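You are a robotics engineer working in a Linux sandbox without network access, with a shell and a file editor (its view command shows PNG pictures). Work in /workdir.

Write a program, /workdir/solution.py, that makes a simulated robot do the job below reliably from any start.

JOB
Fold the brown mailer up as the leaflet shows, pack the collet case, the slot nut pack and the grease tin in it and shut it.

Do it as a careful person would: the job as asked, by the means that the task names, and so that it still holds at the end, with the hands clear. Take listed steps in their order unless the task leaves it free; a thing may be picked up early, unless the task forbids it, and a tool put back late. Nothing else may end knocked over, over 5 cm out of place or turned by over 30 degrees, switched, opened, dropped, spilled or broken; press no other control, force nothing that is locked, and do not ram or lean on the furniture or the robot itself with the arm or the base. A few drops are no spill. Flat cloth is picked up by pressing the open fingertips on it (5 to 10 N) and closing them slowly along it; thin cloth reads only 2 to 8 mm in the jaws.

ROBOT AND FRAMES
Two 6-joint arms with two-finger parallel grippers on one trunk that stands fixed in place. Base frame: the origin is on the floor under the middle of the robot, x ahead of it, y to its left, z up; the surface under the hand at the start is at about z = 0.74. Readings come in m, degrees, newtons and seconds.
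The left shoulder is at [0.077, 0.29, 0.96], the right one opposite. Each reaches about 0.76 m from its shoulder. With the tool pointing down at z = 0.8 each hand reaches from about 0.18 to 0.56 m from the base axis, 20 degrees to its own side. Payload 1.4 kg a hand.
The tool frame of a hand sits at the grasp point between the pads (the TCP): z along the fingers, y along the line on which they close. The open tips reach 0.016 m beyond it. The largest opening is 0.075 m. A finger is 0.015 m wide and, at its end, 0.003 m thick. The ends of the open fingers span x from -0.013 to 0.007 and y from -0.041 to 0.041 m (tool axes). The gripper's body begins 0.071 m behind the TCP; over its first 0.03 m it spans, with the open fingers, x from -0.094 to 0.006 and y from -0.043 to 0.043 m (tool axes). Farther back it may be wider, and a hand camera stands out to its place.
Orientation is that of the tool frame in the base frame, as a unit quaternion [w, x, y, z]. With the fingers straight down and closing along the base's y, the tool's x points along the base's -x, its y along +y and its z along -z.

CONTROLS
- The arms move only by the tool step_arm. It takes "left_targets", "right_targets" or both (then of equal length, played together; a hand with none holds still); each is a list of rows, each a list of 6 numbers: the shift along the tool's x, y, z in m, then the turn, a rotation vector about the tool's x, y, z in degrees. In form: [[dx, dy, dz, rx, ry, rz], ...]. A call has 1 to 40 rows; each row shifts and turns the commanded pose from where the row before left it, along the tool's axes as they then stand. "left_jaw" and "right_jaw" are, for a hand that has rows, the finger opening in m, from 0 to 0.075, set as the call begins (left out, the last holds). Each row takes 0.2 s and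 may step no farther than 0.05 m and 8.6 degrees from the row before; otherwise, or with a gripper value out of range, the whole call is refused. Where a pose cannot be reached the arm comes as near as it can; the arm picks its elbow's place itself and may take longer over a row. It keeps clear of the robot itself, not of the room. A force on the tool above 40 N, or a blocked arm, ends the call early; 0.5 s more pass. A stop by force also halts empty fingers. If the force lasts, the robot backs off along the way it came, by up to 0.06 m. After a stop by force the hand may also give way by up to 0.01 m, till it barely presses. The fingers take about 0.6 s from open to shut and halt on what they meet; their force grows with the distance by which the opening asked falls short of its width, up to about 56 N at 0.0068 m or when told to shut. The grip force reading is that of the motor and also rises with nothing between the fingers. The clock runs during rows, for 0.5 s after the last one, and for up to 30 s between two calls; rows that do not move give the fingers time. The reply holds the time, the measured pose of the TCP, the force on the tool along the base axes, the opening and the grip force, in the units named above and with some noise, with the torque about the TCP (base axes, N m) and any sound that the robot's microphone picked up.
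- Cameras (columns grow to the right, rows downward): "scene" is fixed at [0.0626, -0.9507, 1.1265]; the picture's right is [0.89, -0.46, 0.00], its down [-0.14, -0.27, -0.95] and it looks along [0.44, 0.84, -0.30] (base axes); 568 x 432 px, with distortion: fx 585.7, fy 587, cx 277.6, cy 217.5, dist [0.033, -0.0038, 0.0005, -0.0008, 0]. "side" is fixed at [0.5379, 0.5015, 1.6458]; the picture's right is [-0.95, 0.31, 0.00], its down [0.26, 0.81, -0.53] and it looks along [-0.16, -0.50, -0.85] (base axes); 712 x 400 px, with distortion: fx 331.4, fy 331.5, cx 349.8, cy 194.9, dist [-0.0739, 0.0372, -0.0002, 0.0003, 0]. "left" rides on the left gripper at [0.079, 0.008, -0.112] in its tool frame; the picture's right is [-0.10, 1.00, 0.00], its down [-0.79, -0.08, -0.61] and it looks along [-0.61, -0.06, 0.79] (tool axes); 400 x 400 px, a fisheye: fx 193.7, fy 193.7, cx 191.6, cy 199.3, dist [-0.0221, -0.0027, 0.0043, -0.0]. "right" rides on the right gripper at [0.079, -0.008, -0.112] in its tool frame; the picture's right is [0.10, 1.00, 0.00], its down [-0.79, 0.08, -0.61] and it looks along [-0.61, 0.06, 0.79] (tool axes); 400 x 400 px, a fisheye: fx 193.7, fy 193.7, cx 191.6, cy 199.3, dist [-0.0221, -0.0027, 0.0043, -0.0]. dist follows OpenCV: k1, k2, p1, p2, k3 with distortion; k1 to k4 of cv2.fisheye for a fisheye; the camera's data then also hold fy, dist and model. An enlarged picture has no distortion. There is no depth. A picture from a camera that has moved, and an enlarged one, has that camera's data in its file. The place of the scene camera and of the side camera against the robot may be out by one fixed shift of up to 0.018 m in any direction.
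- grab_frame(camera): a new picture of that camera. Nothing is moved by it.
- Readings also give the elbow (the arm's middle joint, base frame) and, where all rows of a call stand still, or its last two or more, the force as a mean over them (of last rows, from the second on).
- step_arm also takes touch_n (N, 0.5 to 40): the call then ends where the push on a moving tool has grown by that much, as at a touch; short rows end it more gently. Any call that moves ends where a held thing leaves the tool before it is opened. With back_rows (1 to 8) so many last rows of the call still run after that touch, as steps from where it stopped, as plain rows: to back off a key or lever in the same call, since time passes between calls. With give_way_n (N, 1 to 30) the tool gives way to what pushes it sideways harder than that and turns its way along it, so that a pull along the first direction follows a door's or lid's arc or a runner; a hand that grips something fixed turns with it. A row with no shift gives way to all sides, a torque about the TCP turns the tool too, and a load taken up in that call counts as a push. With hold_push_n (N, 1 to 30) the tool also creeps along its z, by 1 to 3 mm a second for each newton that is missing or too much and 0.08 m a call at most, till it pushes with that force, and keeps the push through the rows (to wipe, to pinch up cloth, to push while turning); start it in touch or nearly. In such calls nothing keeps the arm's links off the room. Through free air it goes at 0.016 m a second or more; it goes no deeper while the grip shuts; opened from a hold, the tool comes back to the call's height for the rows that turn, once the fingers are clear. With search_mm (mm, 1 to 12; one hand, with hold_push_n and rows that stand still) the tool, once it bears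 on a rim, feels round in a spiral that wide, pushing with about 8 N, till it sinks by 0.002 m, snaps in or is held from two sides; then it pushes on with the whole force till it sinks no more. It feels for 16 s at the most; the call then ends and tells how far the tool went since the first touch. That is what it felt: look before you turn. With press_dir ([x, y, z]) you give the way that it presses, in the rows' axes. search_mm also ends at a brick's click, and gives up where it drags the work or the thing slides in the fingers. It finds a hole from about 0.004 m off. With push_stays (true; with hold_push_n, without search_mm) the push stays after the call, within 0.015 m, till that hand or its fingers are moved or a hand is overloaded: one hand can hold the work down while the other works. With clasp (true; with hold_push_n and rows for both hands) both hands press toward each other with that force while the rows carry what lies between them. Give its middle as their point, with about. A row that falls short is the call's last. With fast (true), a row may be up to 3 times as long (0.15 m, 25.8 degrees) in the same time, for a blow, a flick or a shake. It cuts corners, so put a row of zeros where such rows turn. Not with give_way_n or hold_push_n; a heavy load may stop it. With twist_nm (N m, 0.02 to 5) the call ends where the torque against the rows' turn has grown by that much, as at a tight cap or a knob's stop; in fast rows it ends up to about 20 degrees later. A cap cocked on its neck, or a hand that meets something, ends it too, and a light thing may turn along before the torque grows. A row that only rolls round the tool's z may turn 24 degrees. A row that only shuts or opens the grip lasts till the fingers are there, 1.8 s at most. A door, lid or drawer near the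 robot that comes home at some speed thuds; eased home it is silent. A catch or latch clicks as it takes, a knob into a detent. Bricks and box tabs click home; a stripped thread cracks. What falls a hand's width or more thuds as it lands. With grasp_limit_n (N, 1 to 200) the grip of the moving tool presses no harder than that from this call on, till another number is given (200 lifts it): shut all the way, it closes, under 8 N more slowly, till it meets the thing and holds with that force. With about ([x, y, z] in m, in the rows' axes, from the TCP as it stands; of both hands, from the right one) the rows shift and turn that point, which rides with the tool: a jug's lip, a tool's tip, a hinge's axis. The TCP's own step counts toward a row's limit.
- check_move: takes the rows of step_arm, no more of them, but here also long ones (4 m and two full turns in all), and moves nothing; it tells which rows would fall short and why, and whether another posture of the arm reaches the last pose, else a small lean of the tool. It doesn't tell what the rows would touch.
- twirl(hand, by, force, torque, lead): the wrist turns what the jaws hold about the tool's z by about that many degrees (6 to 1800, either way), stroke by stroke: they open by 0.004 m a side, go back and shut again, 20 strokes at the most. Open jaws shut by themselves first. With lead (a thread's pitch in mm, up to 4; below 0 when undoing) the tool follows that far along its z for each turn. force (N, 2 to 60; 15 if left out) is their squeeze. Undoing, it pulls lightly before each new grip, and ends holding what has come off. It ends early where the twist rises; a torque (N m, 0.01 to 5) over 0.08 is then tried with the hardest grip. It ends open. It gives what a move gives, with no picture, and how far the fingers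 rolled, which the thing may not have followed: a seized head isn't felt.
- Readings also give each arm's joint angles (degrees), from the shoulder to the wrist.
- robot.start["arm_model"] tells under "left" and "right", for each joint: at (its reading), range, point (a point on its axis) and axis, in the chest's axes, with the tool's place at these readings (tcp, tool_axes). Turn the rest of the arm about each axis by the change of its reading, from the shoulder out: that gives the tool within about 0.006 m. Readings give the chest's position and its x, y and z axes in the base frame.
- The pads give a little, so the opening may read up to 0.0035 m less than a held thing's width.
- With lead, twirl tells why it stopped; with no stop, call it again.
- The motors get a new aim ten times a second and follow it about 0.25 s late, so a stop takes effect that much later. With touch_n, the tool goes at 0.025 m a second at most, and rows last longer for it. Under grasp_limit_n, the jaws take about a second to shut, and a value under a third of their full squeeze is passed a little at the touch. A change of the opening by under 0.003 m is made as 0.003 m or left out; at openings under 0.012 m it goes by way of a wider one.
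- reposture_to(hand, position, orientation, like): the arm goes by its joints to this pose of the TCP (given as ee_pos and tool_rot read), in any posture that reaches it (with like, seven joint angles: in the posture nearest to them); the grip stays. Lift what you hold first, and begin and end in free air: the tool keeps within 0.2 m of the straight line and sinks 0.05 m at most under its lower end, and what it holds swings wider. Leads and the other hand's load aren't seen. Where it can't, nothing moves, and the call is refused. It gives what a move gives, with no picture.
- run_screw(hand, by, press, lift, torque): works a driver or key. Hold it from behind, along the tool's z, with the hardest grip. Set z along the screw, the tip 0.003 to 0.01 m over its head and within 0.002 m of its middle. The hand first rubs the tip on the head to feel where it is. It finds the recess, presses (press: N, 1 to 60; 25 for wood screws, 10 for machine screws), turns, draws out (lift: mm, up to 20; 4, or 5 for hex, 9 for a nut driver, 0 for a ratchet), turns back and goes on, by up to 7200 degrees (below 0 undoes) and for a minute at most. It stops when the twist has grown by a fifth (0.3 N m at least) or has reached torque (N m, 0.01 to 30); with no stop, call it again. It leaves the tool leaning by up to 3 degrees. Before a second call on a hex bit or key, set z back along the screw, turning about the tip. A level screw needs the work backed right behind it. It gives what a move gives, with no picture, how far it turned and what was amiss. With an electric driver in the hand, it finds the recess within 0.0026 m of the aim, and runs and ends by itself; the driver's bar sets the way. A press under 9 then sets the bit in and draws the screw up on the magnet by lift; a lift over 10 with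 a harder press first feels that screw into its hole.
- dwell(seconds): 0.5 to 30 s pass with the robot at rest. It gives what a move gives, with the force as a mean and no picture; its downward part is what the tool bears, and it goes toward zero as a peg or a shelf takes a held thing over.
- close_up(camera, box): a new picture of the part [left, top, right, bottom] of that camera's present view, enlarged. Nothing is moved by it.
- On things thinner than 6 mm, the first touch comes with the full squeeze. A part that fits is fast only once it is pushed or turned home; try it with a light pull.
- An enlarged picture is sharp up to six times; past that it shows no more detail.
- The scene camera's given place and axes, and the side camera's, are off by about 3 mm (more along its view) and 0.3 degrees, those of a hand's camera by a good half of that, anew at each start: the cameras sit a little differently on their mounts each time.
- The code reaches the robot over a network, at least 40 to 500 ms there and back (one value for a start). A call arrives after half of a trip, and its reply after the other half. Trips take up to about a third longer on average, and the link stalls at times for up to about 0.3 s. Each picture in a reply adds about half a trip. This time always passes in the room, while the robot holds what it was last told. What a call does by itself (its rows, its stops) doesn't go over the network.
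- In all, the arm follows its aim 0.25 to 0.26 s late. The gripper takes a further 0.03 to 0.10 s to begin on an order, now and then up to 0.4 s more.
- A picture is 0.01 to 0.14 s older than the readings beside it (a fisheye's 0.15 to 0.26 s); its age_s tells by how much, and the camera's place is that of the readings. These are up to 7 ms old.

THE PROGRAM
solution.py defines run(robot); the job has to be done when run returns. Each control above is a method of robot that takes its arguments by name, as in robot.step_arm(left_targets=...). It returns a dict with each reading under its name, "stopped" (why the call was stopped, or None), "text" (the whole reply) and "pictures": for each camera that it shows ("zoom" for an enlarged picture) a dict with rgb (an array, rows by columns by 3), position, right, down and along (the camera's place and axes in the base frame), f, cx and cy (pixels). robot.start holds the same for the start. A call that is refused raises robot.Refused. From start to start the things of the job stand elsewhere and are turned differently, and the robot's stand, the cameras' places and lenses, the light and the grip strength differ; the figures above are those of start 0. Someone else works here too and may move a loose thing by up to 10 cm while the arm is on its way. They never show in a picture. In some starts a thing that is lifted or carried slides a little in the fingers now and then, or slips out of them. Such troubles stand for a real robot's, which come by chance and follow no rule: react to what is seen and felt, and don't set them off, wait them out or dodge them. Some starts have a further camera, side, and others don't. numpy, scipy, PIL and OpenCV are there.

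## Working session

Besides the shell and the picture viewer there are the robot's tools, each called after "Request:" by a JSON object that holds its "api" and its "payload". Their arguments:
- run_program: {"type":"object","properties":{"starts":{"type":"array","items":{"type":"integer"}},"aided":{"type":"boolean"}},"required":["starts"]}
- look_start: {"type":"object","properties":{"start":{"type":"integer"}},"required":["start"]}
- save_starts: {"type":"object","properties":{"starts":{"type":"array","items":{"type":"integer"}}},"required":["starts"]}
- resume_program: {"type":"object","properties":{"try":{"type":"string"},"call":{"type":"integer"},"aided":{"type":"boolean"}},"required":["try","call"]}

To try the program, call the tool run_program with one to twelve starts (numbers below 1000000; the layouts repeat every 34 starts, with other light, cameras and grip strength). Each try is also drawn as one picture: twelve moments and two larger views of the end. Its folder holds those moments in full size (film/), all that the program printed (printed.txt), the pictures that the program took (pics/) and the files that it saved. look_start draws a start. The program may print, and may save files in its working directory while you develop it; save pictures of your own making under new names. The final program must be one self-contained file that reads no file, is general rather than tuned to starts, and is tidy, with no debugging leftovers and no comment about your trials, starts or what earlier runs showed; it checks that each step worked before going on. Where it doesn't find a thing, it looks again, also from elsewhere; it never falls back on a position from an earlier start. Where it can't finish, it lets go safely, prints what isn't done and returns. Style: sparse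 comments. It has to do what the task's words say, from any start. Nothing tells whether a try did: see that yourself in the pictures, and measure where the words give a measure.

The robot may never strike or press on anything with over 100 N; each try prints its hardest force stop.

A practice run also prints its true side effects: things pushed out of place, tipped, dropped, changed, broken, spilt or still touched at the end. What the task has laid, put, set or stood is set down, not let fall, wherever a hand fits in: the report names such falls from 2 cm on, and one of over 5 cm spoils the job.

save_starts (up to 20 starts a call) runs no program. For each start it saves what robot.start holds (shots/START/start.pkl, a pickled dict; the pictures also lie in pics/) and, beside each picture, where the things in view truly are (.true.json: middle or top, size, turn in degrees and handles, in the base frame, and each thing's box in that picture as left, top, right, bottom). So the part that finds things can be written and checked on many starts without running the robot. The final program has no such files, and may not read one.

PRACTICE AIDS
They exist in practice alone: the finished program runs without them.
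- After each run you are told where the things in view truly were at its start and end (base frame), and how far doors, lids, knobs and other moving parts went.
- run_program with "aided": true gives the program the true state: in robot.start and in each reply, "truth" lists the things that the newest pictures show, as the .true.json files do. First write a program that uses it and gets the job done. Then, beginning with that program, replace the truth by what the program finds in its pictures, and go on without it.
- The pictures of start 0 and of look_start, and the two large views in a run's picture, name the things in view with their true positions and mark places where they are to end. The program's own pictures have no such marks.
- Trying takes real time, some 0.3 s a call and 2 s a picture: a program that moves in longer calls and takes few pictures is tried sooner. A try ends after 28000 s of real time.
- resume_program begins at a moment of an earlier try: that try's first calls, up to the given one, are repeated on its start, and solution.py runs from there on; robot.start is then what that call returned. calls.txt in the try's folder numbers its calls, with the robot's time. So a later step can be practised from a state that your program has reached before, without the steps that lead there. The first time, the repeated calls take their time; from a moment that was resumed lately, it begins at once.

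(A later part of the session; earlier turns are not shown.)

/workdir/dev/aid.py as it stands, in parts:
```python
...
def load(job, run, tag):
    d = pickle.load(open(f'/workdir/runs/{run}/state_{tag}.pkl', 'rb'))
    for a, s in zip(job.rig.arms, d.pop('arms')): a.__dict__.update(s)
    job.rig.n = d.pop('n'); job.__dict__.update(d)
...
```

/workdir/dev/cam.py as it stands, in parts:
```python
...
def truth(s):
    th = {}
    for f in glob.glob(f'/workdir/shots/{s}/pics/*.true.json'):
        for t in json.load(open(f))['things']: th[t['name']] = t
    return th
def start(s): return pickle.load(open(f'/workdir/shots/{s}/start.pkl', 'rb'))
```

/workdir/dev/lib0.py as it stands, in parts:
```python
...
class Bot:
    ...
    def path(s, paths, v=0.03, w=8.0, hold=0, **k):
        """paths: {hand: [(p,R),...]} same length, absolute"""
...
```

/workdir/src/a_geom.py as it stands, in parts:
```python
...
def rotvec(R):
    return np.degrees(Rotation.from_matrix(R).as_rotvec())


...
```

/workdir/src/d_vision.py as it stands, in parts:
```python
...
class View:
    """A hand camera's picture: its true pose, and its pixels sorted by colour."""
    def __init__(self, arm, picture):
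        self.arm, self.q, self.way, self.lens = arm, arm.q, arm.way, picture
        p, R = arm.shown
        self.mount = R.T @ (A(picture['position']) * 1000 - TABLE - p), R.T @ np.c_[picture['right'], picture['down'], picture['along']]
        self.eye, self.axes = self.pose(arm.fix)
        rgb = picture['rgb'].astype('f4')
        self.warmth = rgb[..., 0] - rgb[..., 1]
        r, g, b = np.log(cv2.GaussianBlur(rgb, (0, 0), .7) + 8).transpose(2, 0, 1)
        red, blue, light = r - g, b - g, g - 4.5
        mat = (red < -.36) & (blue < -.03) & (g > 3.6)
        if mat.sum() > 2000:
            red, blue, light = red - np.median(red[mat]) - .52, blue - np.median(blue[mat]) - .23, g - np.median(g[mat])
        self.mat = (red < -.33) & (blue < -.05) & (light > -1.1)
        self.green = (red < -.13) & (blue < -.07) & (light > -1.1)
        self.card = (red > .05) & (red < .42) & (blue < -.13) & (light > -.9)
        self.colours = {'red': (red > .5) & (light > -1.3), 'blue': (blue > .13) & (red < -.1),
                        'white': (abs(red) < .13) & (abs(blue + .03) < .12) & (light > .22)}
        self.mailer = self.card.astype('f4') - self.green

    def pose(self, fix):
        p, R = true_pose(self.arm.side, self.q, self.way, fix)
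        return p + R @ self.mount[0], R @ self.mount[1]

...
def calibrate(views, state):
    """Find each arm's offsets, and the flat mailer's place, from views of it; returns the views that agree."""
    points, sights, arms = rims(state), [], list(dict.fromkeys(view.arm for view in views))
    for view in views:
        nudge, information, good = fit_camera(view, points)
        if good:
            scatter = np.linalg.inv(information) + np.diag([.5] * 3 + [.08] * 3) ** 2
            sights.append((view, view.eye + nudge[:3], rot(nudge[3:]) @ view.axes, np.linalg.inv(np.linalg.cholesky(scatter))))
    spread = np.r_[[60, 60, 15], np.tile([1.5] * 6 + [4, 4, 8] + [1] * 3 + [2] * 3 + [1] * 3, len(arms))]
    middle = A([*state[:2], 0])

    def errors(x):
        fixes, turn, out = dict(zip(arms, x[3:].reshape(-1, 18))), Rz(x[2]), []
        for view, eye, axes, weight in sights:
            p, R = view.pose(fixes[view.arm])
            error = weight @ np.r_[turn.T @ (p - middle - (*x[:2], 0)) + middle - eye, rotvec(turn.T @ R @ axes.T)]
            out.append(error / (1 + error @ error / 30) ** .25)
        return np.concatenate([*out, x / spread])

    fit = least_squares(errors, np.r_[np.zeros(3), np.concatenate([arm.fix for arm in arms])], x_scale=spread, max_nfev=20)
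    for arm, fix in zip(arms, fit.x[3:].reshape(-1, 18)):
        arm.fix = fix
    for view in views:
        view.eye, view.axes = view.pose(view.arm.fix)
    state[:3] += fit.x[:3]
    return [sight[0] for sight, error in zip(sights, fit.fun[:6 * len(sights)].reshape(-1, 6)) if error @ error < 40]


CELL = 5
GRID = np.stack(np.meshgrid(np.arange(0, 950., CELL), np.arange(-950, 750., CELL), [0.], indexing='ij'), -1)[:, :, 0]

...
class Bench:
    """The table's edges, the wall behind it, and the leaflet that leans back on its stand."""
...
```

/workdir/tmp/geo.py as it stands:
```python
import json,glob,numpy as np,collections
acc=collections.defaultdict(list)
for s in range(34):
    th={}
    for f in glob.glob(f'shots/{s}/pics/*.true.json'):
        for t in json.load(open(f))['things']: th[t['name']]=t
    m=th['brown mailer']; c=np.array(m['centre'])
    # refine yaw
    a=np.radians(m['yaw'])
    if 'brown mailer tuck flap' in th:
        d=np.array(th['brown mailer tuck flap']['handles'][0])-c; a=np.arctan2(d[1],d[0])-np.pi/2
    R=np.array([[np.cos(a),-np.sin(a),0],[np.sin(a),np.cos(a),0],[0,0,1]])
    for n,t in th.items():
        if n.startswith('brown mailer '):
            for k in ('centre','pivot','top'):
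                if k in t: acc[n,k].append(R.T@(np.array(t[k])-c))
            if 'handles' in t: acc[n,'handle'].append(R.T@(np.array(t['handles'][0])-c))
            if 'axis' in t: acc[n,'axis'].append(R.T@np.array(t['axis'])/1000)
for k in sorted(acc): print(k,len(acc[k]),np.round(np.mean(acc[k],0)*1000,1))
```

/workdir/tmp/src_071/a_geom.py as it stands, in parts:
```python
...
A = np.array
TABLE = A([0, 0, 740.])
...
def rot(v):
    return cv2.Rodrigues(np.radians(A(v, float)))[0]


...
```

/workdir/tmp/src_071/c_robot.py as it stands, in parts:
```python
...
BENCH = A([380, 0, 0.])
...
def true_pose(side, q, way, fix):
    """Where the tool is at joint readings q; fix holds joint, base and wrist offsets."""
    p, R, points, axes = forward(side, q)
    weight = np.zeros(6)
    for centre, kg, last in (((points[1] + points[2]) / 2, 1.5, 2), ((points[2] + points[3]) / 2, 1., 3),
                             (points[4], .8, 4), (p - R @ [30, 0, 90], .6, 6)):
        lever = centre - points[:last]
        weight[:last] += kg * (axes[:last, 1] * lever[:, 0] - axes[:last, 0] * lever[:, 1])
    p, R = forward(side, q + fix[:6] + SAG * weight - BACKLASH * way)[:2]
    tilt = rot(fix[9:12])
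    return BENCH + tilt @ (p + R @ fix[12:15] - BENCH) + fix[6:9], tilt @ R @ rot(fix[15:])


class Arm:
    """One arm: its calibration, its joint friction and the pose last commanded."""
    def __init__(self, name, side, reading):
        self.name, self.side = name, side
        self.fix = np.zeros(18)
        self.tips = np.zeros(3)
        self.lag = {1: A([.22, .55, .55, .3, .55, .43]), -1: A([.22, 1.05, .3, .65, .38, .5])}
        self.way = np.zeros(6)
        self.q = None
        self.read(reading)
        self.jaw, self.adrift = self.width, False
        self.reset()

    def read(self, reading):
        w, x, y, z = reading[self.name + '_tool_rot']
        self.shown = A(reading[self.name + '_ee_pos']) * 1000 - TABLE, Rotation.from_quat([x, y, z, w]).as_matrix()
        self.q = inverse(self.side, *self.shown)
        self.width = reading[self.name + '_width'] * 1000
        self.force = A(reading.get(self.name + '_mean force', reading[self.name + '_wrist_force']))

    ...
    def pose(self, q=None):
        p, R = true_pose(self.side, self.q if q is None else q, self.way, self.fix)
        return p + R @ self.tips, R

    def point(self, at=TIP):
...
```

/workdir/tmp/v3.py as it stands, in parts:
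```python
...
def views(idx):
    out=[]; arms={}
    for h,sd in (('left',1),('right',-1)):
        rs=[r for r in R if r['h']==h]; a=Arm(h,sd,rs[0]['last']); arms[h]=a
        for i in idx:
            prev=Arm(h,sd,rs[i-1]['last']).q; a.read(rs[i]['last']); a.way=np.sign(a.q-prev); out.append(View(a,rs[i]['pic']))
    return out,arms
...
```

```bash
cd /workdir; cat dev/v.py dev/cam.py dev/geo.py; cat tmp/v3.py; cat dev/e4.py; ls runs | tail -5
```

```text
import sys, glob, pickle, time, json; sys.path.insert(0,'/workdir/dev')
for _f in sorted(glob.glob('/workdir/src/*.py')): exec(compile(open(_f).read(),_f,'exec'))
from cam import truth, start
np.set_printoptions(precision=1, suppress=True, linewidth=200)
def show(view, pixels=None, k=2, cls=False, polys=()):
    im=view.lens['rgb'].copy()
    if cls:
        for m,c in ((view.green,(0,120,120)),(view.mat,(0,160,0)),(view.card,(255,160,0)),(view.colours['red'],(255,0,0)),(view.colours['blue'],(0,0,255)),(view.colours['white'],(255,0,255))): im[m]=c
    im=cv2.resize(im,None,fx=k,fy=k,interpolation=cv2.INTER_CUBIC if not cls else 0)
    for p in list(polys)+([] if pixels is None else np.split(pixels[0],CUTS)): cv2.polylines(im,[((p*k+(k-1)/2)*16).astype('i4')],True,(255,255,0),1,cv2.LINE_AA,4)
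    return im
def sheet(ims,cols):
    ims=list(ims); ims+=[ims[0]*0]*(-len(ims)%cols); cv2.imwrite('/workdir/tmp/a.png',np.vstack([np.hstack(ims[i:i+cols]) for i in range(0,len(ims),cols)])[...,::-1])
import numpy as np, cv2, json, pickle, glob
def project(c, P):
    d = np.asarray(P) - c['position']; x, y, z = d @ c['right'], d @ c['down'], d @ c['along']
    k = c.get('dist')
    if c.get('model') == 'fisheye':
        r = np.hypot(x, y) + 1e-12; t = np.arctan2(r, z); t2 = t * t
        s = t * (1 + t2 * (k[0] + t2 * (k[1] + t2 * (k[2] + t2 * k[3])))) / r; x, y = x * s, y * s; ok = t < 1.15
    else:
        ok = z > .01; z = np.maximum(z, .01); x, y = x / z, y / z; r2 = x * x + y * y; ok &= r2 < 2.5
        if k is not None:
            s = 1 + r2 * (k[0] + r2 * (k[1] + r2 * k[4]))
            x, y = x * s + 2 * k[2] * x * y + k[3] * (r2 + 2 * x * x), y * s + k[2] * (r2 + 2 * y * y) + 2 * k[3] * x * y
    u, v = x * c['f'] + c['cx'], y * c.get('fy', c['f']) + c['cy']; H, W = c['rgb'].shape[:2]
    return u, v, ok & (u >= 0) & (v >= 0) & (u <= W - 1) & (v <= H - 1)
def truth(s):
    th = {}
    for f in glob.glob(f'/workdir/shots/{s}/pics/*.true.json'):
        for t in json.load(open(f))['things']: th[t['name']] = t
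    return th
def start(s): return pickle.load(open(f'/workdir/shots/{s}/start.pkl', 'rb'))
# offline clearance checks
exec(open('/workdir/src/a_geom.py').read()); exec(open('/workdir/src/b_model.py').read())
np.set_printoptions(precision=1, suppress=True, linewidth=200)
def _box(lo, hi, s):
    g = np.stack(np.meshgrid(*[np.linspace(a, b, max(2, int((b - a) / s) + 1)) for a, b in zip(lo, hi)], indexing='ij'), -1).reshape(-1, 3)
    return g[((abs(g - lo) < 1e-6) | (abs(g - hi) < 1e-6)).any(1)]
def _finger():
    P = []
    for h in list(np.arange(0, 30, 2.5)) + list(np.arange(30, 77, 4)):
        x0 = np.interp(h, [0, 40, 52, 56, 66, 67, 76], [-5, -47, -75, -96, -96, -45, -45]); th = np.interp(h, [0, 25, 62], [3, 8, 22])
        for x in np.linspace(x0, 7, int((7 - x0) / 6) + 2):
            P += [(x, 0, 16 - h), (x, th, 16 - h)]
        P += [(x0, th / 2, 16 - h), (7, th / 2, 16 - h)]
    return A(P)
FING = _finger()
BODY = np.r_[_box((-94, -43, -84), (6, 43, -60), 9), _box((-94, -16, -106), (-74, 16, -84), 10),
             [(-44 + 30 * cos(a), 30 * sin(a), z) for a in range(0, 360, 30) for z in range(-200, -84, 14)]]
CAM = np.r_[_box((66, -13, -137), (96, 13, -107), 10), [(x, 0, -125) for x in range(-10, 70, 8)]]
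def hand(side, p, R, jaw):
    f = FING + [0, jaw / 2, 0]; q = inverse(side, p, R); _, _, pts, ax = forward(side, q)
    d = dict(fp=f, fm=f * [1, -1, 1], body=BODY, cam=CAM + [0, 8 * side, 0]); d = {k: p + v @ R.T for k, v in d.items()}
    d['tip'] = np.r_[d['fp'][FING[:, 2] > 8], d['fm'][FING[:, 2] > 8]]
    d['fp'] = d['fp'][FING[:, 2] <= 8]; d['fm'] = d['fm'][FING[:, 2] <= 8]
    l = unit(pts[4] - pts[3]); o = np.cross(l, ax[3])
    mot = [pts[4] + ax[4] * s + 30 * (l * cos(a) + ax[3] * sin(a)) for a in range(0, 360, 45) for s in (-100, -65, -30)] if 0 else []
    ring = lambda c, e1, e2, r: [c + r * (e1 * cos(a) + e2 * sin(a)) for a in range(0, 360, 45)]
    for s in (35, 65, 100): mot += ring(pts[4] + side * ax[4] * s, l, ax[3], 30)
    for s in (-35, 0, 35): mot += ring(pts[3] + ax[3] * s, l, o, 33)
    e = unit(pts[3] - pts[2])
    for s in np.linspace(0, 1, 8): mot += ring(pts[2] + (pts[3] - pts[2]) * s, ax[3], np.cross(e, ax[3]), 30)
    d['arm'] = A(mot)
    return d
def pdist(P, name, fr):
    R, t = fr[name]; L = (P - t) @ R; poly = A(PANELS[name][3], float); e = np.roll(poly, -1, 0) - poly
    d = L[:, None, :2] - poly; s = np.clip((d * e).sum(-1) / (e * e).sum(-1), 0, 1)
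    dd = np.linalg.norm(d - s[..., None] * e, axis=-1).min(1); ins = ((e[:, 0] * d[..., 1] - e[:, 1] * d[..., 0]) >= 0).all(1)
    return np.hypot(np.where(ins, 0, dd), L[:, 2]) - 1.5
class World:
    def __init__(s, x=380, y=40, yaw=-90): s.c = A([x, y, 0.]); s.B = Rz(yaw)
    def pose(s, P, R, t): return s.c + s.B @ (A(P, float) - R @ t), s.B @ R
    def parts(s, side, P, R, t, jaw): return {k: (v - s.c) @ s.B for k, v in hand(side, *s.pose(P, R, t), jaw).items()}
    def check(s, side, P, R, t, jaw, ang, skip=(), other=None):
        out = [(leeway(side, *s.pose(P, R, t)), 'joint')]; fr = panel_frames(ang); H = s.parts(side, P, R, t, jaw)
        for k, v in H.items():
            if k != 'tip' and (k, 'table') not in skip: out.append((v[:, 2].min(), k + '-table'))
            for n in NAMES:
                if (k, n) in skip or (k == 'tip' and 'tip' in skip) or (k[0] == 'f' and ('f', n) in skip): continue
                out.append((pdist(v, n, fr).min(), k + '-' + n))
            w = v @ s.B.T + s.c
            if k != 'arm': out.append((np.hypot(np.maximum(w[:, 0] - 150, 0), np.maximum(abs(w[:, 2] - 130) - 35, 0)).min(), k + '-plate'))
        if other is not None:
            from scipy.spatial import cKDTree
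            T = cKDTree(np.vstack(list(other.values())))
            for k, v in H.items(): out.append((T.query(v)[0].min(), k + '-other'))
        return sorted(out)
def fmt(o, n=4): return ', '.join(f'{k} {d:.0f}' for d, k in o[:n])
def draw(views, states, size=330):
    rows = []
    for ang, hands in states:
        fr = panel_frames(ang); ims = []
        for az, el in views:
            d = -A([cos(el) * cos(az), cos(el) * sin(az), sin(el)]); r = unit(np.cross(d, UP)); dn = np.cross(d, r); M = A([r, dn, d]); k = size / 520
            im = np.full((size, size, 3), 255, 'u1'); it = []; px = lambda P: (((P - [0, 20, 70]) @ M.T)[:, :2] * k + size / 2).round().astype('i4')
            for n in NAMES:
                P = np.c_[A(PANELS[n][3], float), np.zeros(len(PANELS[n][3]))] @ fr[n][0].T + fr[n][1]
                sh = .75 + .25 * abs(fr[n][0][:, 2] @ unit([.3, -.5, .8])); cv2.fillPoly(im, [px(P)], (int(140 * sh), int(195 * sh), int(235 * sh)))
            for n in NAMES:
                P = np.c_[A(PANELS[n][3], float), np.zeros(len(PANELS[n][3]))] @ fr[n][0].T + fr[n][1]; cv2.polylines(im, [px(P)], True, (20, 60, 110), 1, cv2.LINE_AA)
            for H, col in zip(hands, ((200, 0, 0), (0, 120, 0))):
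                for kk, v in H.items():
                    for p in px(v):
                        if 0 <= p[0] < size and 0 <= p[1] < size: cv2.circle(im, tuple(int(a) for a in p), 1 if kk in ('cam', 'arm') else 0, (0, 0, 255) if kk == 'cam' else col, -1)
            ims.append(im)
        rows.append(np.hstack(ims))
    cv2.imwrite('/workdir/tmp/a.png', np.vstack(rows))
def search(side, items, x0, free=(0, 1, 2), xs=(350, 430), cap=15, n=250, seed=0, y=40):
    """items: list of (P, at, jaw, ang, skip, other); one orientation for all"""
    rng = np.random.default_rng(seed)
    def score(x):
        R = lean(*x); o = []
        for P, at, jaw, ang, skip, oth in items:
            for k, xc in enumerate(xs):
                w = World(xc, y)
                if k == 0: o += w.check(side, P, R, at, jaw, ang, skip, oth)[:3]
                else: o.append((leeway(side, *w.pose(P, R, at)), 'joint'))
        o.sort(); return -np.log(sum(np.exp(-min(d, 60) / 3) for d, _ in o)) * 3, o
    x = A(x0, float); best, bo = score(x)
    for i in range(n):
        t = x.copy(); t[list(free)] += rng.normal(size=len(free)) * rng.choice([3, 10, 30]); t[1] = abs(t[1]); s, o = score(t)
        if s > best: x, best, bo = t, s, o
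    return x.round(), fmt(bo, 5)
TIP = A([0, 0, 16.])
def soft(o, T=3): return -np.log(sum(np.exp(-min(d, 60) / T) for d, _ in o)) * T
def climb(score, x0, scale, n=200, seed=0):
    rng = np.random.default_rng(seed); x = A(x0, float); best, bo = score(x)
    for i in range(n):
        t = x + rng.normal(size=len(x)) * A(scale) * rng.choice([.3, 1, 2]) * (rng.random(len(x)) < .6); s, o = score(t)
        if s > best: x, best, bo = t, s, o
    return x.round(), fmt(sorted(bo), 7)
CORNER = A([6, 0, 16.])
def compl(side, p, R, at):
    q = inverse(side, p, R); p, R, pts, ax = forward(side, q); J = np.cross(ax, p + R @ at - pts)
    return (J / (A([80, 80, 80, 10, 10, 10.]) * 1000)[:, None]).T @ J
def reach(H):
    V = np.vstack(list(H.values())); V = V[abs(V[:, 0]) > 190]
    return (V[:, 1] - .73 * V[:, 2]).max() if len(V) else -999
def chk(P, R, at, jaw, ang, skip=('tip',), xc=385, y=60, other=None, n=4):
    """left-hand notation; reports joints for both arms and the reach toward the leaflet for the right"""
    M = A([-1, 1, 1]); P = A(P, float); Pm, Rm, am = P * M, (R.T * M).T * [1, -1, 1], at * [1, -1, 1]; w = World(xc, y)
    o = [c for c in w.check(1, P, R, at, jaw, ang, skip, other) if c[1] != 'joint']
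    j = [round(min(leeway(1, *World(x, y).pose(P, R, at)), leeway(-1, *World(x, y).pose(Pm, Rm, am)))) for x in (335, 385, 430)]
    return f'{fmt(o, n)} | joints {j} reach {reach(w.parts(-1, Pm, Rm, am, jaw)):.0f}'
exec(open('/workdir/dev/v.py').read())
np.set_printoptions(precision=2)
R=pickle.load(open('runs/016_start9/views.pkl','rb')); F=pickle.load(open('tmp/fix9.pkl','rb'))
for h in F: print(h,F[h])
def views(idx):
    out=[]; arms={}
    for h,sd in (('left',1),('right',-1)):
        rs=[r for r in R if r['h']==h]; a=Arm(h,sd,rs[0]['last']); arms[h]=a
        for i in idx:
            prev=Arm(h,sd,rs[i-1]['last']).q; a.read(rs[i]['last']); a.way=np.sign(a.q-prev); out.append(View(a,rs[i]['pic']))
    return out,arms
V,_=views(range(1,45))
for h in ('left','right'): m=A([np.r_[v.mount[0],rotvec(v.mount[1])] for v in V if v.arm.name==h]); print(m.mean(0),m.std(0))
for idx in (range(1,10),range(10,19),range(19,28),range(28,37),range(1,45)):
    V,arms=views(idx); st=A([358,8,-91.]+[0]*16); t=time.time(); ok=calibrate(V,st)
    print(len(ok),len(V),st[:3],arms['left'].fix[12:],arms['right'].fix[12:],round(time.time()-t,1))
def run(robot):
    b = Bot(robot); b.frame(); rng = np.random.default_rng(1); out = []
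    park = {'left': A([.3, .33, .98]), 'right': A([.3, -.33, .98])}
    for h, o in (('left', 'right'), ('right', 'left')):
        b.go(o, park[o], DOWN, v=.05); sg = 1 if h == 'left' else -1; n = 0
        while n < 45:
            tilt = rng.uniform(0, 50); az = rng.uniform(0, 360)
            R = rv(tilt * A([np.cos(np.radians(az)), np.sin(np.radians(az)), 0])) @ Rz(-sg * rng.uniform(-60, 120)) @ DOWN
            p = b.c + [rng.uniform(-.08, .1), rng.uniform(-.12, .12), rng.uniform(.06, .16)]
            if margin(h, p, R) < 5 or (p + R @ [.09, 0, -.13])[2] < .85: continue
            p0, R0_ = b.cmd[h]; d = logR(R0_.T @ R)
            if min(margin(h, p0 + (p - p0) * t, R0_ @ rv(d * t)) for t in np.linspace(0, 1, 12)) < 3: continue
            if (p - R @ [0, 0, .17])[0] < .2 or (p - R @ [0, 0, .17])[0] > .55: continue
            b.go(h, p, R, hold=2, v=.04); r = robot.grab_frame(camera=h); n += 1
            out.append(dict(h=h, cmd=b.cmd[h], last={k: v for k, v in b.last.items() if k not in ('pictures', 'truth', 'text')}, g={k: v for k, v in r.items() if k not in ('pictures', 'truth', 'text')}, pic=r['pictures'][h]))
        b.go(h, b.cmd[h][0] + [0, 0, .06]); b.go(h, park[h], DOWN, v=.05)
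    pickle.dump(out, open('views.pkl', 'wb')); print(b.ang())
067_start9
068_start9
069_start9
070_start9
071_start9
```

View /workdir/start0/pics/000_side.png

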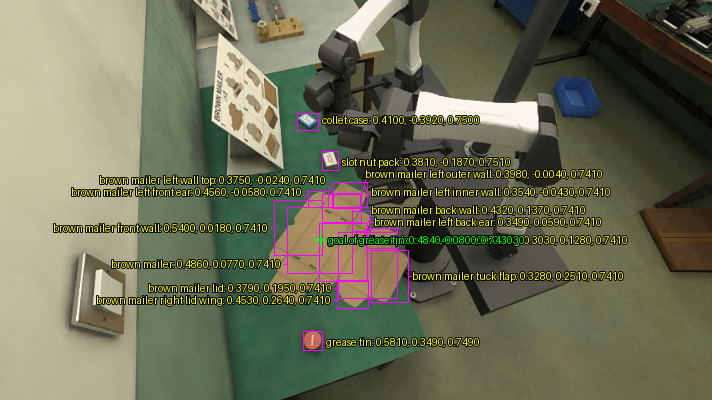

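View /workdir/start0/pics/000_left.png

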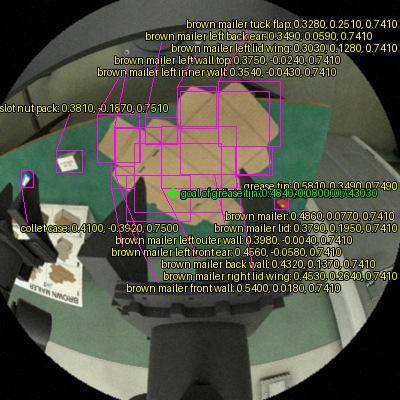

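```bash
cd /workdir; cat tmp/v1.py | head -40; cat > tmp/lay.py <<'E'
exec(open('/workdir/dev/v.py').read())
out={}
for s in range(34):
    st=start(s); th=truth(s)
    arms=[Arm('left',1,st),Arm('right',-1,st)]; V=[View(a,st['pictures'][a.name]) for a in arms]; b=Bench(V)
    m=th['brown mailer']; it={n:(th[n]['centre'][0]*1000,th[n]['centre'][1]*1000,th[n].get('yaw',0)) for n in ('grease tin','collet case','slot nut pack') if n in th}
    out[s]=dict(blank=(m['centre'][0]*1000,m['centre'][1]*1000,m['yaw']),bench=b.__dict__,items=it)
    print(s,A(out[s]['blank']).round().astype(int),'near %.0f wall %.0f left %.0f right %.0f'%(b.near,b.wall,b.left,b.right),'leaf',b.corner[:2].round().astype(int),int(rotvec(b.axes)[2]),*[A(v).round().astype(int) for v in it.values()], 'side' in st['pictures'])
pickle.dump(out,open('tmp/layouts.pkl','wb'))
E
python3 tmp/lay.py; python3 -c "
import sys; sys.path.insert(0,'dev')
from cam import *
print(list(truth(0)));print(list(truth(9))); print(truth(0)['brown mailer'])"
```

```text
exec(open('/workdir/dev/v.py').read())
ims=[]
for s in range(34):
    d=start(s); T=truth(s); m=T['brown mailer']; t=time.time()
    V=[View(Arm(h,sd,d),d['pictures'][h]) for h,sd in (('left',1),('right',-1))]
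    st=np.r_[A(m['centre'][:2])*1000,m['yaw'],np.zeros(16)]
    for v in V:
        x=fit_camera(v,rims(st))[0]; v.eye=v.eye+x[:3]; v.axes=rot(x[3:])@v.axes
    B=Bench(V); th=[Thing('grease tin','red',(44,44,19),0,0),Thing('collet case','blue',(64,42,20),0,0),Thing('slot nut pack','white',(56,38,22),0,0)]
    ok=B.on_table(GRID)&(B.off_leaflet(GRID.reshape(-1,3)).reshape(GRID.shape[:2])>15); out=''
    for k in th:
        k.search(V,ok); g=k.place is not None and k.refine(V); tr=T[k.name]
        out+=f' | {g} '+('' if k.place is None else f"{(k.place[:2]-A(tr['centre'][:2])*1000).round()} {0 if k.round else wrap(2*(k.yaw-tr['yaw']))/2:.0f}")
    print(s,f'near {B.near:.0f} wall {B.wall:.0f} left {B.left:.0f} leaf {B.corner[:2].round()} {np.degrees(np.arctan2(B.axes[1,0],B.axes[0,0])):.0f}',out,f'{time.time()-t:.1f}')
    if s in (0,3,8,13,18,22,25,30): v=V[1]; ims.append(show(v,None,1,False,[v.pixels(B.BORDER@B.axes.T+B.corner)]+[k.outline(v,*k.place[:2],k.yaw) for k in th if k.place is not None]))
sheet(ims,4); print(truth(24)['leaflet'],truth(25)['leaflet'])
0 [486  77  42] near 280 wall 820 left 500 right -655 leaf [ 522 -189] -7 [ 581  349 -111] [ 410 -392  -61] [ 381 -187   89] True
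1 [347 -20 -66] near 140 wall 645 left 385 right -780 leaf [ 374 -330] 0 [246 261 -39] [ 295 -468  141] [ 256 -348  100] True
2 [ 283  -72 -112] near 140 wall 675 left 410 right -795 leaf [ 413 -309] -4 [291 329 121] [ 224 -449 -112] [ 312 -319  -54] True
3 [487 -63 -45] near 285 wall 750 left 350 right -820 leaf [ 539 -288] 2 [ 465  199 -141] [ 449 -235   55] [ 445 -448   28] True
4 [405  30  28] near 140 wall 655 left 445 right -631 leaf [ 405 -279] 0 [ 267  380 -174] [ 373 -226    2] [ 225 -219  157] True
5 [312 102 -85] near 185 wall 685 left 540 right -605 leaf [ 456 -147] -6 [267 401  10] [511 -63  64] [ 349 -186 -162] True
6 [261 -83 -70] near 135 wall 630 left 305 right -840 leaf [ 422 -375] 0 [ 320  252 -158] [ 414 -290  -52] [ 319 -429 -125] True
7 [259 145 -93] near 150 wall 680 left 500 right -620 leaf [ 436 -231] 0 [419 348 -87] [ 298 -142    0] [ 473  -68 -118] True
8 [318 165 171] near 140 wall 610 left 540 right -550 leaf [ 402 -189] 0 [405 390 -63] [ 482   22 -100] [ 362 -258  118] True
9 [358   8 -91] near 235 wall 765 left 475 right -690 leaf [ 515 -210] -2 [ 347  286 -118] [ 331 -247  106] [ 457 -354  -76] True
10 [462 123  64] near 165 wall 685 left 490 right -646 leaf [ 495 -180] -12 [360 404  18] [ 330 -218 -178] [ 427 -277   33] True
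11 [483 -13   4] near 275 wall 740 left 365 right -810 leaf [ 550 -291] -6 [393 303  60] [ 341 -343 -128] [ 430 -340  120] True
12 [456  70 -55] near 265 wall 755 left 440 right -730 leaf [ 562 -282] 0 [515 345 -48] [ 560 -201  151] [ 517 -304 -126] True
13 [ 420  181 -179] near 170 wall 715 left 490 right -630 leaf [ 468 -243] 0 [273 359 -20] [ 329 -203   24] [ 561 -130   49] True
14 [ 471   86 -106] near 280 wall 795 left 470 right -665 leaf [ 533 -258] 0 [515 403  63] [ 407 -242  123] [ 565 -134  -53] True
15 [421 -93  23] near 240 wall 785 left 475 right -745 leaf [ 589 -366] 0 [332 259   2] [ 416 -319  101] [ 337 -385   91] True
16 [ 466   47 -156] near 240 wall 745 left 484 right -725 leaf [ 597 -258] -7 [347 173  97] [ 488 -251  -88] [ 407 -245   85] True
17 [412 118 -18] near 175 wall 670 left 470 right -670 leaf [ 474 -246] -4 [286 376 -42] [ 312 -294  -72] [ 395 -338  -36] True
18 [ 427  100 -114] near 240 wall 790 left 533 right -650 leaf [ 486 -168] 0 [410 361  11] [ 368 -299   88] [ 328 -195 -115] True
19 [385 -59 -74] near 185 wall 675 left 335 right -810 leaf [ 458 -354] -2 [261 166  12] [ 352 -327 -138] [ 366 -431 -112] True
20 [ 394 -172  -45] near 190 wall 690 left 350 right -825 leaf [ 506 -381] -2 [322 186 108] [ 290 -430  151] [ 320 -340  151] True
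21 [ 497   42 -106] near 280 wall 820 left 445 right -760 leaf [ 549 -216] 0 [ 566  313 -154] [ 365 -291 -133] [ 443 -323  101] True
22 [352  64 -93] near 185 wall 680 left 490 right -690 leaf [508 -84] -20 [470 344 100] [ 297 -332   36] [ 280 -157   -6] True
23 [562  44 112] near 290 wall 820 left 515 right -680 leaf [ 567 -192] -4 [354 423  92] [ 430 -187  170] [ 442 -283  119] True
24 [498  36 -31] near 285 wall 780 left 520 right -725 leaf [ 554 -219] 2 [371 281 132] [ 424 -156  157] [ 520 -168   -5] True
25 [367 -35 -25] near 150 wall 645 left 360 right -725 leaf [ 404 -267] -7 [238 280 -63] [ 222 -348  -17] [ 253 -206 -170] True
26 [ 385   98 -134] near 250 wall 735 left 500 right -660 leaf [ 539 -216] -4 [376 295 112] [ 434 -309   35] [ 397 -187  177] True
27 [358 118 -72] near 190 wall 675 left 560 right -605 leaf [ 500 -180] -3 [ 300  427 -115] [ 443 -135  -24] [ 323 -162  126] True
28 [368 208  56] near 195 wall 695 left 550 right -540 leaf [ 466 -162] -2 [238 478 173] [ 410 -129  136] [299 -48 150] True
29 [ 377    4 -114] near 240 wall 760 left 425 right -790 leaf [ 522 -318] 0 [379 264  -1] [ 439 -248 -118] [ 344 -270  -30] True
30 [414 -24 -75] near 300 wall 775 left 450 right -715 leaf [ 594 -246] -4 [ 639  202 -146] [ 446 -271   -7] [ 618 -183  167] True
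31 [413 152   2] near 195 wall 710 left 555 right -570 leaf [ 454 -156] -2 [ 290  496 -119] [ 283 -217  105] [ 461  -67 -178] True
32 [420  22 -68] near 150 wall 700 left 460 right -735 leaf [ 480 -360] 4 [485 312 114] [ 411 -319   84] [ 320 -344   93] True
33 [423 100 -17] near 165 wall 680 left 495 right -715 leaf [ 532 -288] 6 [442 420 -53] [ 279 -213  -39] [311 -92 -16] True
['brown mailer', 'collet case', 'brown mailer inside', 'slot nut pack', 'grease tin', 'brown mailer left inner wall', 'brown mailer left wall top', 'brown mailer left outer wall', 'brown mailer left lid wing', 'brown mailer left front ear', 'brown mailer left back ear', 'brown mailer lid', 'brown mailer tuck flap', 'brown mailer back wall', 'brown mailer right lid wing', 'brown mailer front wall']
['brown mailer', 'collet case', 'brown mailer inside', 'slot nut pack', 'grease tin', 'brown mailer right inner wall', 'brown mailer right wall top', 'brown mailer left front ear', 'brown mailer left outer wall', 'brown mailer left wall top', 'brown mailer right outer wall', 'brown mailer left inner wall', 'brown mailer front wall', 'brown mailer right front ear', 'brown mailer right back ear', 'brown mailer left back ear']
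{'name': 'brown mailer', 'centre': [0.486, 0.077, 0.741], 'size': [0.186, 0.108, 0.003], 'yaw': 42.0, 'tilt': 0, 'foot_top_z': [0.74, 0.743], 'box': [134, 143, 221, 212]}
```

```bash
cd /workdir; cat > tmp/v4.py <<'E'
exec(open('/workdir/dev/v.py').read())
np.set_printoptions(precision=3)
R=pickle.load(open('runs/016_start9/views.pkl','rb'))
print(R[0]['g'].keys()); print({k:v for k,v in R[0]['pic'].items() if k!='rgb'}); print(R[0]['last'])
for s in (0,1,2,3,9,10):
    st=start(s)
    for h,sd in (('left',1),('right',-1)):
        v=View(Arm(h,sd,st),st['pictures'][h]); print(s,h,v.mount[0],rotvec(v.mount[1]),v.lens['f'],v.lens['cx'],v.lens['cy'])
for h,sd in (('left',1),('right',-1)):
    m=A([np.r_[v.mount[0],rotvec(v.mount[1])] for v in [View(Arm(h,sd,r['last']),r['pic']) for r in R if r['h']==h]]); print(m.mean(0),m.std(0),np.median(m,0))
E
python3 tmp/v4.py
```

```text
dict_keys(['stopped', 'taken'])
{'position': array([0.265, 0.183, 0.932]), 'right': array([ 0.572,  0.513, -0.64 ]), 'down': array([ 0.8  , -0.176,  0.574]), 'along': array([ 0.182, -0.84 , -0.511]), 'f': 193.7, 'cx': 191.6, 'cy': 199.3, 'fy': 193.7, 'dist': array([-0.022, -0.003,  0.004, -0.   ]), 'model': 'fisheye', 'age_s': 0.165}
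{'stopped': None, 't': 4.0, 'left_ee_pos': [0.2838, 0.0693, 0.8574], 'left_tool_rot': [-0.075, 0.31, 0.884, -0.341], 'left_wrist_force': [0.8, 1.3, 0.1], 'left_mean force': [0.14, -0.14, 0.18], 'left_moment': [0.05, -0.05, 0.0], 'left_width': 0.075, 'left_gripper_force': 0.0, 'left_joint angles': [27.5, 28.5, 0.0, 106.7, 48.5, 49.3, -12.5], 'left_elbow': [0.1891, 0.233, 1.192], 'right_ee_pos': [0.3016, -0.3314, 0.9775], 'right_tool_rot': [0.004, 0.003, 1.0, -0.001], 'right_wrist_force': [0.8, 0.2, 0.1], 'right_mean force': [0.61, -0.08, 0.17], 'right_moment': [0.02, -0.02, 0.01], 'right_width': 0.075, 'right_gripper_force': 0.1, 'right_joint angles': [-6.3, 2.9, 0.0, 102.2, 74.5, 90.0, -6.0], 'right_elbow': [0.093, -0.304, 1.2241], "left joints allow a turn about the tool's z of": [110.0, -140.0], 'chest position': [0.0, -0.0001, 0.96], 'chest axes': [[1.0, 0.0, 0.0], [0.0, 1.0, 0.0], [0.0, 0.0, 1.0]]}
0 left [  79.408    5.955 -113.594] [-28.479 -31.277  91.74 ] 193.7 191.6 199.3
0 right [  79.148   -7.665 -113.274] [-30.601 -27.866  80.999] 193.7 191.6 199.3
1 left [  77.47     7.184 -113.592] [-28.44  -31.417  91.725] 193.7 191.6 199.3
1 right [  78.791   -7.716 -112.977] [-30.629 -27.771  81.158] 193.7 191.6 199.3
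2 left [  78.371    8.416 -113.204] [-28.534 -31.22   91.735] 193.7 191.6 199.3
2 right [  78.934   -7.784 -113.004] [-30.593 -27.72   81.078] 193.7 191.6 199.3
3 left [  80.681    7.66  -113.763] [-28.332 -31.382  91.719] 193.7 191.6 199.3
3 right [  79.048   -7.918 -113.239] [-30.391 -27.703  81.018] 193.7 191.6 199.3
9 left [  77.671    7.024 -113.299] [-28.312 -31.306  91.682] 193.7 191.6 199.3
9 right [  78.958   -7.532 -112.876] [-30.518 -27.796  81.122] 193.7 191.6 199.3
10 left [  77.661    8.969 -113.522] [-28.39  -31.369  91.791] 193.7 191.6 199.3
10 right [  78.822   -7.673 -113.126] [-30.559 -27.715  81.096] 193.7 191.6 199.3
[  78.043    7.728 -113.082  -28.402  -31.391   91.754] [0.458 0.926 0.421 0.05  0.077 0.051] [  77.984    7.519 -113.152  -28.4    -31.385   91.746]
[  78.813   -7.722 -112.884  -30.529  -27.71    81.098] [0.269 0.263 0.188 0.052 0.062 0.055] [  78.825   -7.743 -112.94   -30.533  -27.716   81.094]
```

```bash
cd /workdir; cat > tmp/v4.py <<'E'
exec(open('/workdir/dev/v.py').read())
np.set_printoptions(precision=3)
R=pickle.load(open('runs/016_start9/views.pkl','rb'))
for h,sd in (('left',1),('right',-1)):
    M=[];b=[];Q=[];rr=[]
    for r in R:
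        if r['h']!=h: continue
        a=Arm(h,sd,r['last']); p,Rm=a.shown; M.append(np.c_[Rm,np.eye(3)]); b.append(r['pic']['position']*1000-TABLE-p); Q.append(a.q-np.delete(r['last'][h+'_joint angles'],2))
    x=np.linalg.lstsq(np.vstack(M),np.concatenate(b),rcond=None)[0]; res=(np.concatenate(b)-np.vstack(M)@x).reshape(-1,3)
    print(h,x,res.std(0)); print(A(Q).mean(0),A(Q).std(0))
print(R[0]['pic']['position'].tolist(),R[0]['pic']['right'].tolist())
E
python3 tmp/v4.py
```

```text
left [  78.959    7.742 -112.468    1.179   -0.407    0.9  ] [0.157 0.203 0.168]
[-0.004 -0.032  0.006  0.004  0.01   0.008] [0.029 0.065 0.103 0.101 0.049 0.052]
right [  78.956   -7.787 -112.387    0.021    0.133    0.581] [0.187 0.17  0.171]
[ 0.002 -0.03   0.003  0.039  0.005  0.014] [0.041 0.051 0.088 0.077 0.056 0.051]
[0.2647, 0.1833, 0.9321] [0.5719, 0.5131, -0.64]
```

```bash
cd /workdir; python3 - <<'E'
import re
p='src/c_robot.py'; s=open(p).read()
s=s.replace('''fix holds joint, base and wrist offsets."""''','''fix holds the offsets of the joints and of the base."""''')
s=s.replace("return BENCH + tilt @ (p + R @ fix[12:15] - BENCH) + fix[6:9], tilt @ R @ rot(fix[15:])","return BENCH + tilt @ (p - BENCH) + fix[6:9], tilt @ R")
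s=s.replace("        self.tips = np.zeros(3)\n","")
s=s.replace('''        p, R = true_pose(self.side, self.q if q is None else q, self.way, self.fix)
        return p + R @ self.tips, R
''','''        return true_pose(self.side, self.q if q is None else q, self.way, self.fix)
''')
s=s.replace('''        self.q = None
        self.read(reading)
''','''        self.read(reading)
        (p, R), picture = self.shown, reading['pictures'][name]
        self.mount = R.T @ (A(picture['position']) * 1000 - TABLE - p), R.T @ np.c_[picture['right'], picture['down'], picture['along']]
''')
open(p,'w').write(s)
p='src/d_vision.py'; s=open(p).read()
s=s.replace('''        p, R = arm.shown
        self.mount = R.T @ (A(picture['position']) * 1000 - TABLE - p), R.T @ np.c_[picture['right'], picture['down'], picture['along']]
''','')
s=s.replace("return p + R @ self.mount[0], R @ self.mount[1]","return p + R @ (self.arm.mount[0] + fix[12:15]), R @ rot(fix[15:]) @ self.arm.mount[1]")
s=s.replace("[2] * 3 + [1] * 3, len(arms))]","[2] * 3 + [CAMROT] * 3, len(arms))]").replace("CELL = 5","CELL = 5\nCAMROT = 1")
s=s.replace("    state[:3] += fit.x[:3]\n","    state[:3] += fit.x[:3]; print('cost', fit.cost)\n")
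open(p,'w').write(s)
E
cat > tmp/v3.py <<'E'
exec(open('/workdir/dev/v.py').read())
np.set_printoptions(precision=2)
R=pickle.load(open('runs/016_start9/views.pkl','rb')); F=pickle.load(open('tmp/fix9.pkl','rb'))
for h in F: print(h,F[h])
def views(idx):
    out=[]; arms={}
    for h,sd in (('left',1),('right',-1)):
        rs=[r for r in R if r['h']==h]; a=Arm(h,sd,start(9)); arms[h]=a
        for i in idx:
            a.read(rs[i-1]['last']); prev=a.q; a.read(rs[i]['last']); a.way=np.sign(a.q-prev); out.append(View(a,rs[i]['pic']))
    return out,arms
for CAMROT in (2,.2):
  for idx in (range(1,10),range(10,19),range(19,28),range(1,45)):
    V,arms=views(idx); st=A([358,8,-91.]+[0]*16); t=time.time(); ok=calibrate(V,st)
    print(len(ok),len(V),st[:3],round(time.time()-t,1))
    for a in arms.values(): print('   ',a.fix[:6],a.fix[6:9],a.fix[9:12],a.fix[12:15]+a.mount[0],a.fix[15:])
E
python3 tmp/v3.py
```

```text
left [-0.18  0.1   0.27 -0.    0.79  1.38  3.05 -1.54  1.88  0.08 -0.94 -0.4  -0.92 -0.1  -1.1  -0.17  0.03 -0.59]
right [ 0.24  0.29  0.08 -0.3   1.33 -2.18  3.86  3.58  3.21 -0.09 -0.97  0.15  0.38  1.39 -0.74 -0.04  0.13 -1.24]
cost 26.27788789916421
18 18 [351.96   7.63 -91.35] 2.4
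    [ 0.26  0.19  0.32 -0.11  0.76  1.04] [ 0.24 -0.55  3.76] [-0.03 -0.95 -0.  ] [  78.07    6.55 -113.64] [-0.26 -0.08 -0.8 ]
    [ 0.59  0.18 -0.04 -0.2   1.22 -2.06] [-0.21  0.55  2.75] [-0.43 -0.92  0.01] [  78.97   -8.72 -113.42] [-0.22  0.28 -1.13]
cost 22.25467458958418
18 18 [353.16   8.02 -91.09] 2.6
    [ 0.04  0.1   0.34 -0.06  0.74  1.21] [ 0.46 -0.68  3.18] [-0.04 -0.86  0.07] [  77.99    6.28 -113.44] [-0.26 -0.12 -0.54]
    [ 0.7   0.47 -0.59  0.22  1.48 -2.02] [-0.44  0.68  2.69] [-0.04 -0.78 -0.07] [  78.7    -8.51 -112.8 ] [-0.07  0.12 -1.47]
cost 28.506752883131732
18 18 [351.52   5.78 -91.32] 2.4
    [ 0.32  0.07  0.25 -0.1   0.64  1.18] [ 0.14 -0.98  1.47] [ 0.15 -0.84  0.15] [  78.17    6.35 -114.58] [-0.27 -0.22 -0.6 ]
    [ 0.5   0.45  0.14 -0.26  1.29 -1.95] [-0.11  0.99  5.08] [ 0.07 -1.12 -0.15] [  79.     -8.43 -113.71] [-0.07  0.1  -1.56]
cost 160.45807392452804
87 88 [351.88   7.41 -91.16] 11.4
    [0.19 0.28 0.18 0.04 0.77 1.23] [ 0.31 -0.8   3.4 ] [-0.07 -0.99  0.09] [  78.18    6.32 -114.1 ] [-0.24 -0.11 -0.63]
    [ 0.62  0.24  0.05 -0.24  1.31 -2.  ] [-0.28  0.81  3.26] [-0.14 -0.89 -0.09] [  79.     -8.51 -113.39] [-0.09  0.13 -1.46]
cost 30.15446606773878
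18 18 [351.89   7.53 -91.35] 2.1
    [ 0.27  0.19  0.34 -0.13  0.78  1.78] [ 0.22 -0.62  3.79] [-0.03 -0.95  0.02] [  77.94    8.16 -113.7 ] [-0.23 -0.07 -0.06]
    [ 0.58  0.22 -0.05 -0.19  1.2  -3.14] [-0.2   0.63  2.82] [-0.39 -0.93 -0.02] [  79.2    -6.44 -113.53] [-0.2   0.24 -0.08]
cost 25.47799833719294
18 18 [353.15   8.07 -91.07] 2.2
    [ 0.04  0.1   0.35 -0.06  0.77  1.74] [ 0.46 -0.67  3.3 ] [-0.05 -0.87  0.06] [  77.87    7.39 -113.4 ] [-0.23 -0.11 -0.04]
    [ 0.71  0.47 -0.63  0.26  1.48 -3.39] [-0.44  0.67  2.5 ] [-0.04 -0.78 -0.06] [  78.87   -5.66 -112.84] [-0.07  0.11 -0.1 ]
cost 32.37657899602389
18 18 [351.5    5.71 -91.31] 2.2
    [ 0.33  0.07  0.24 -0.09  0.65  1.76] [ 0.13 -0.95  1.48] [ 0.17 -0.85  0.14] [  78.02    7.53 -114.62] [-0.24 -0.19 -0.04]
    [ 0.5   0.45  0.15 -0.26  1.29 -3.38] [-0.1   0.96  5.13] [ 0.07 -1.13 -0.14] [  79.18   -5.39 -113.7 ] [-0.08  0.1  -0.11]
cost 163.76138241479916
87 88 [351.88   7.41 -91.16] 10.1
    [0.19 0.28 0.18 0.04 0.77 1.82] [ 0.31 -0.8   3.4 ] [-0.07 -0.99  0.09] [  78.1     7.58 -114.1 ] [-0.23 -0.11 -0.04]
    [ 0.62  0.24  0.05 -0.23  1.3  -3.36] [-0.28  0.81  3.26] [-0.14 -0.89 -0.09] [  79.17   -5.59 -113.39] [-0.09  0.12 -0.1 ]
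```

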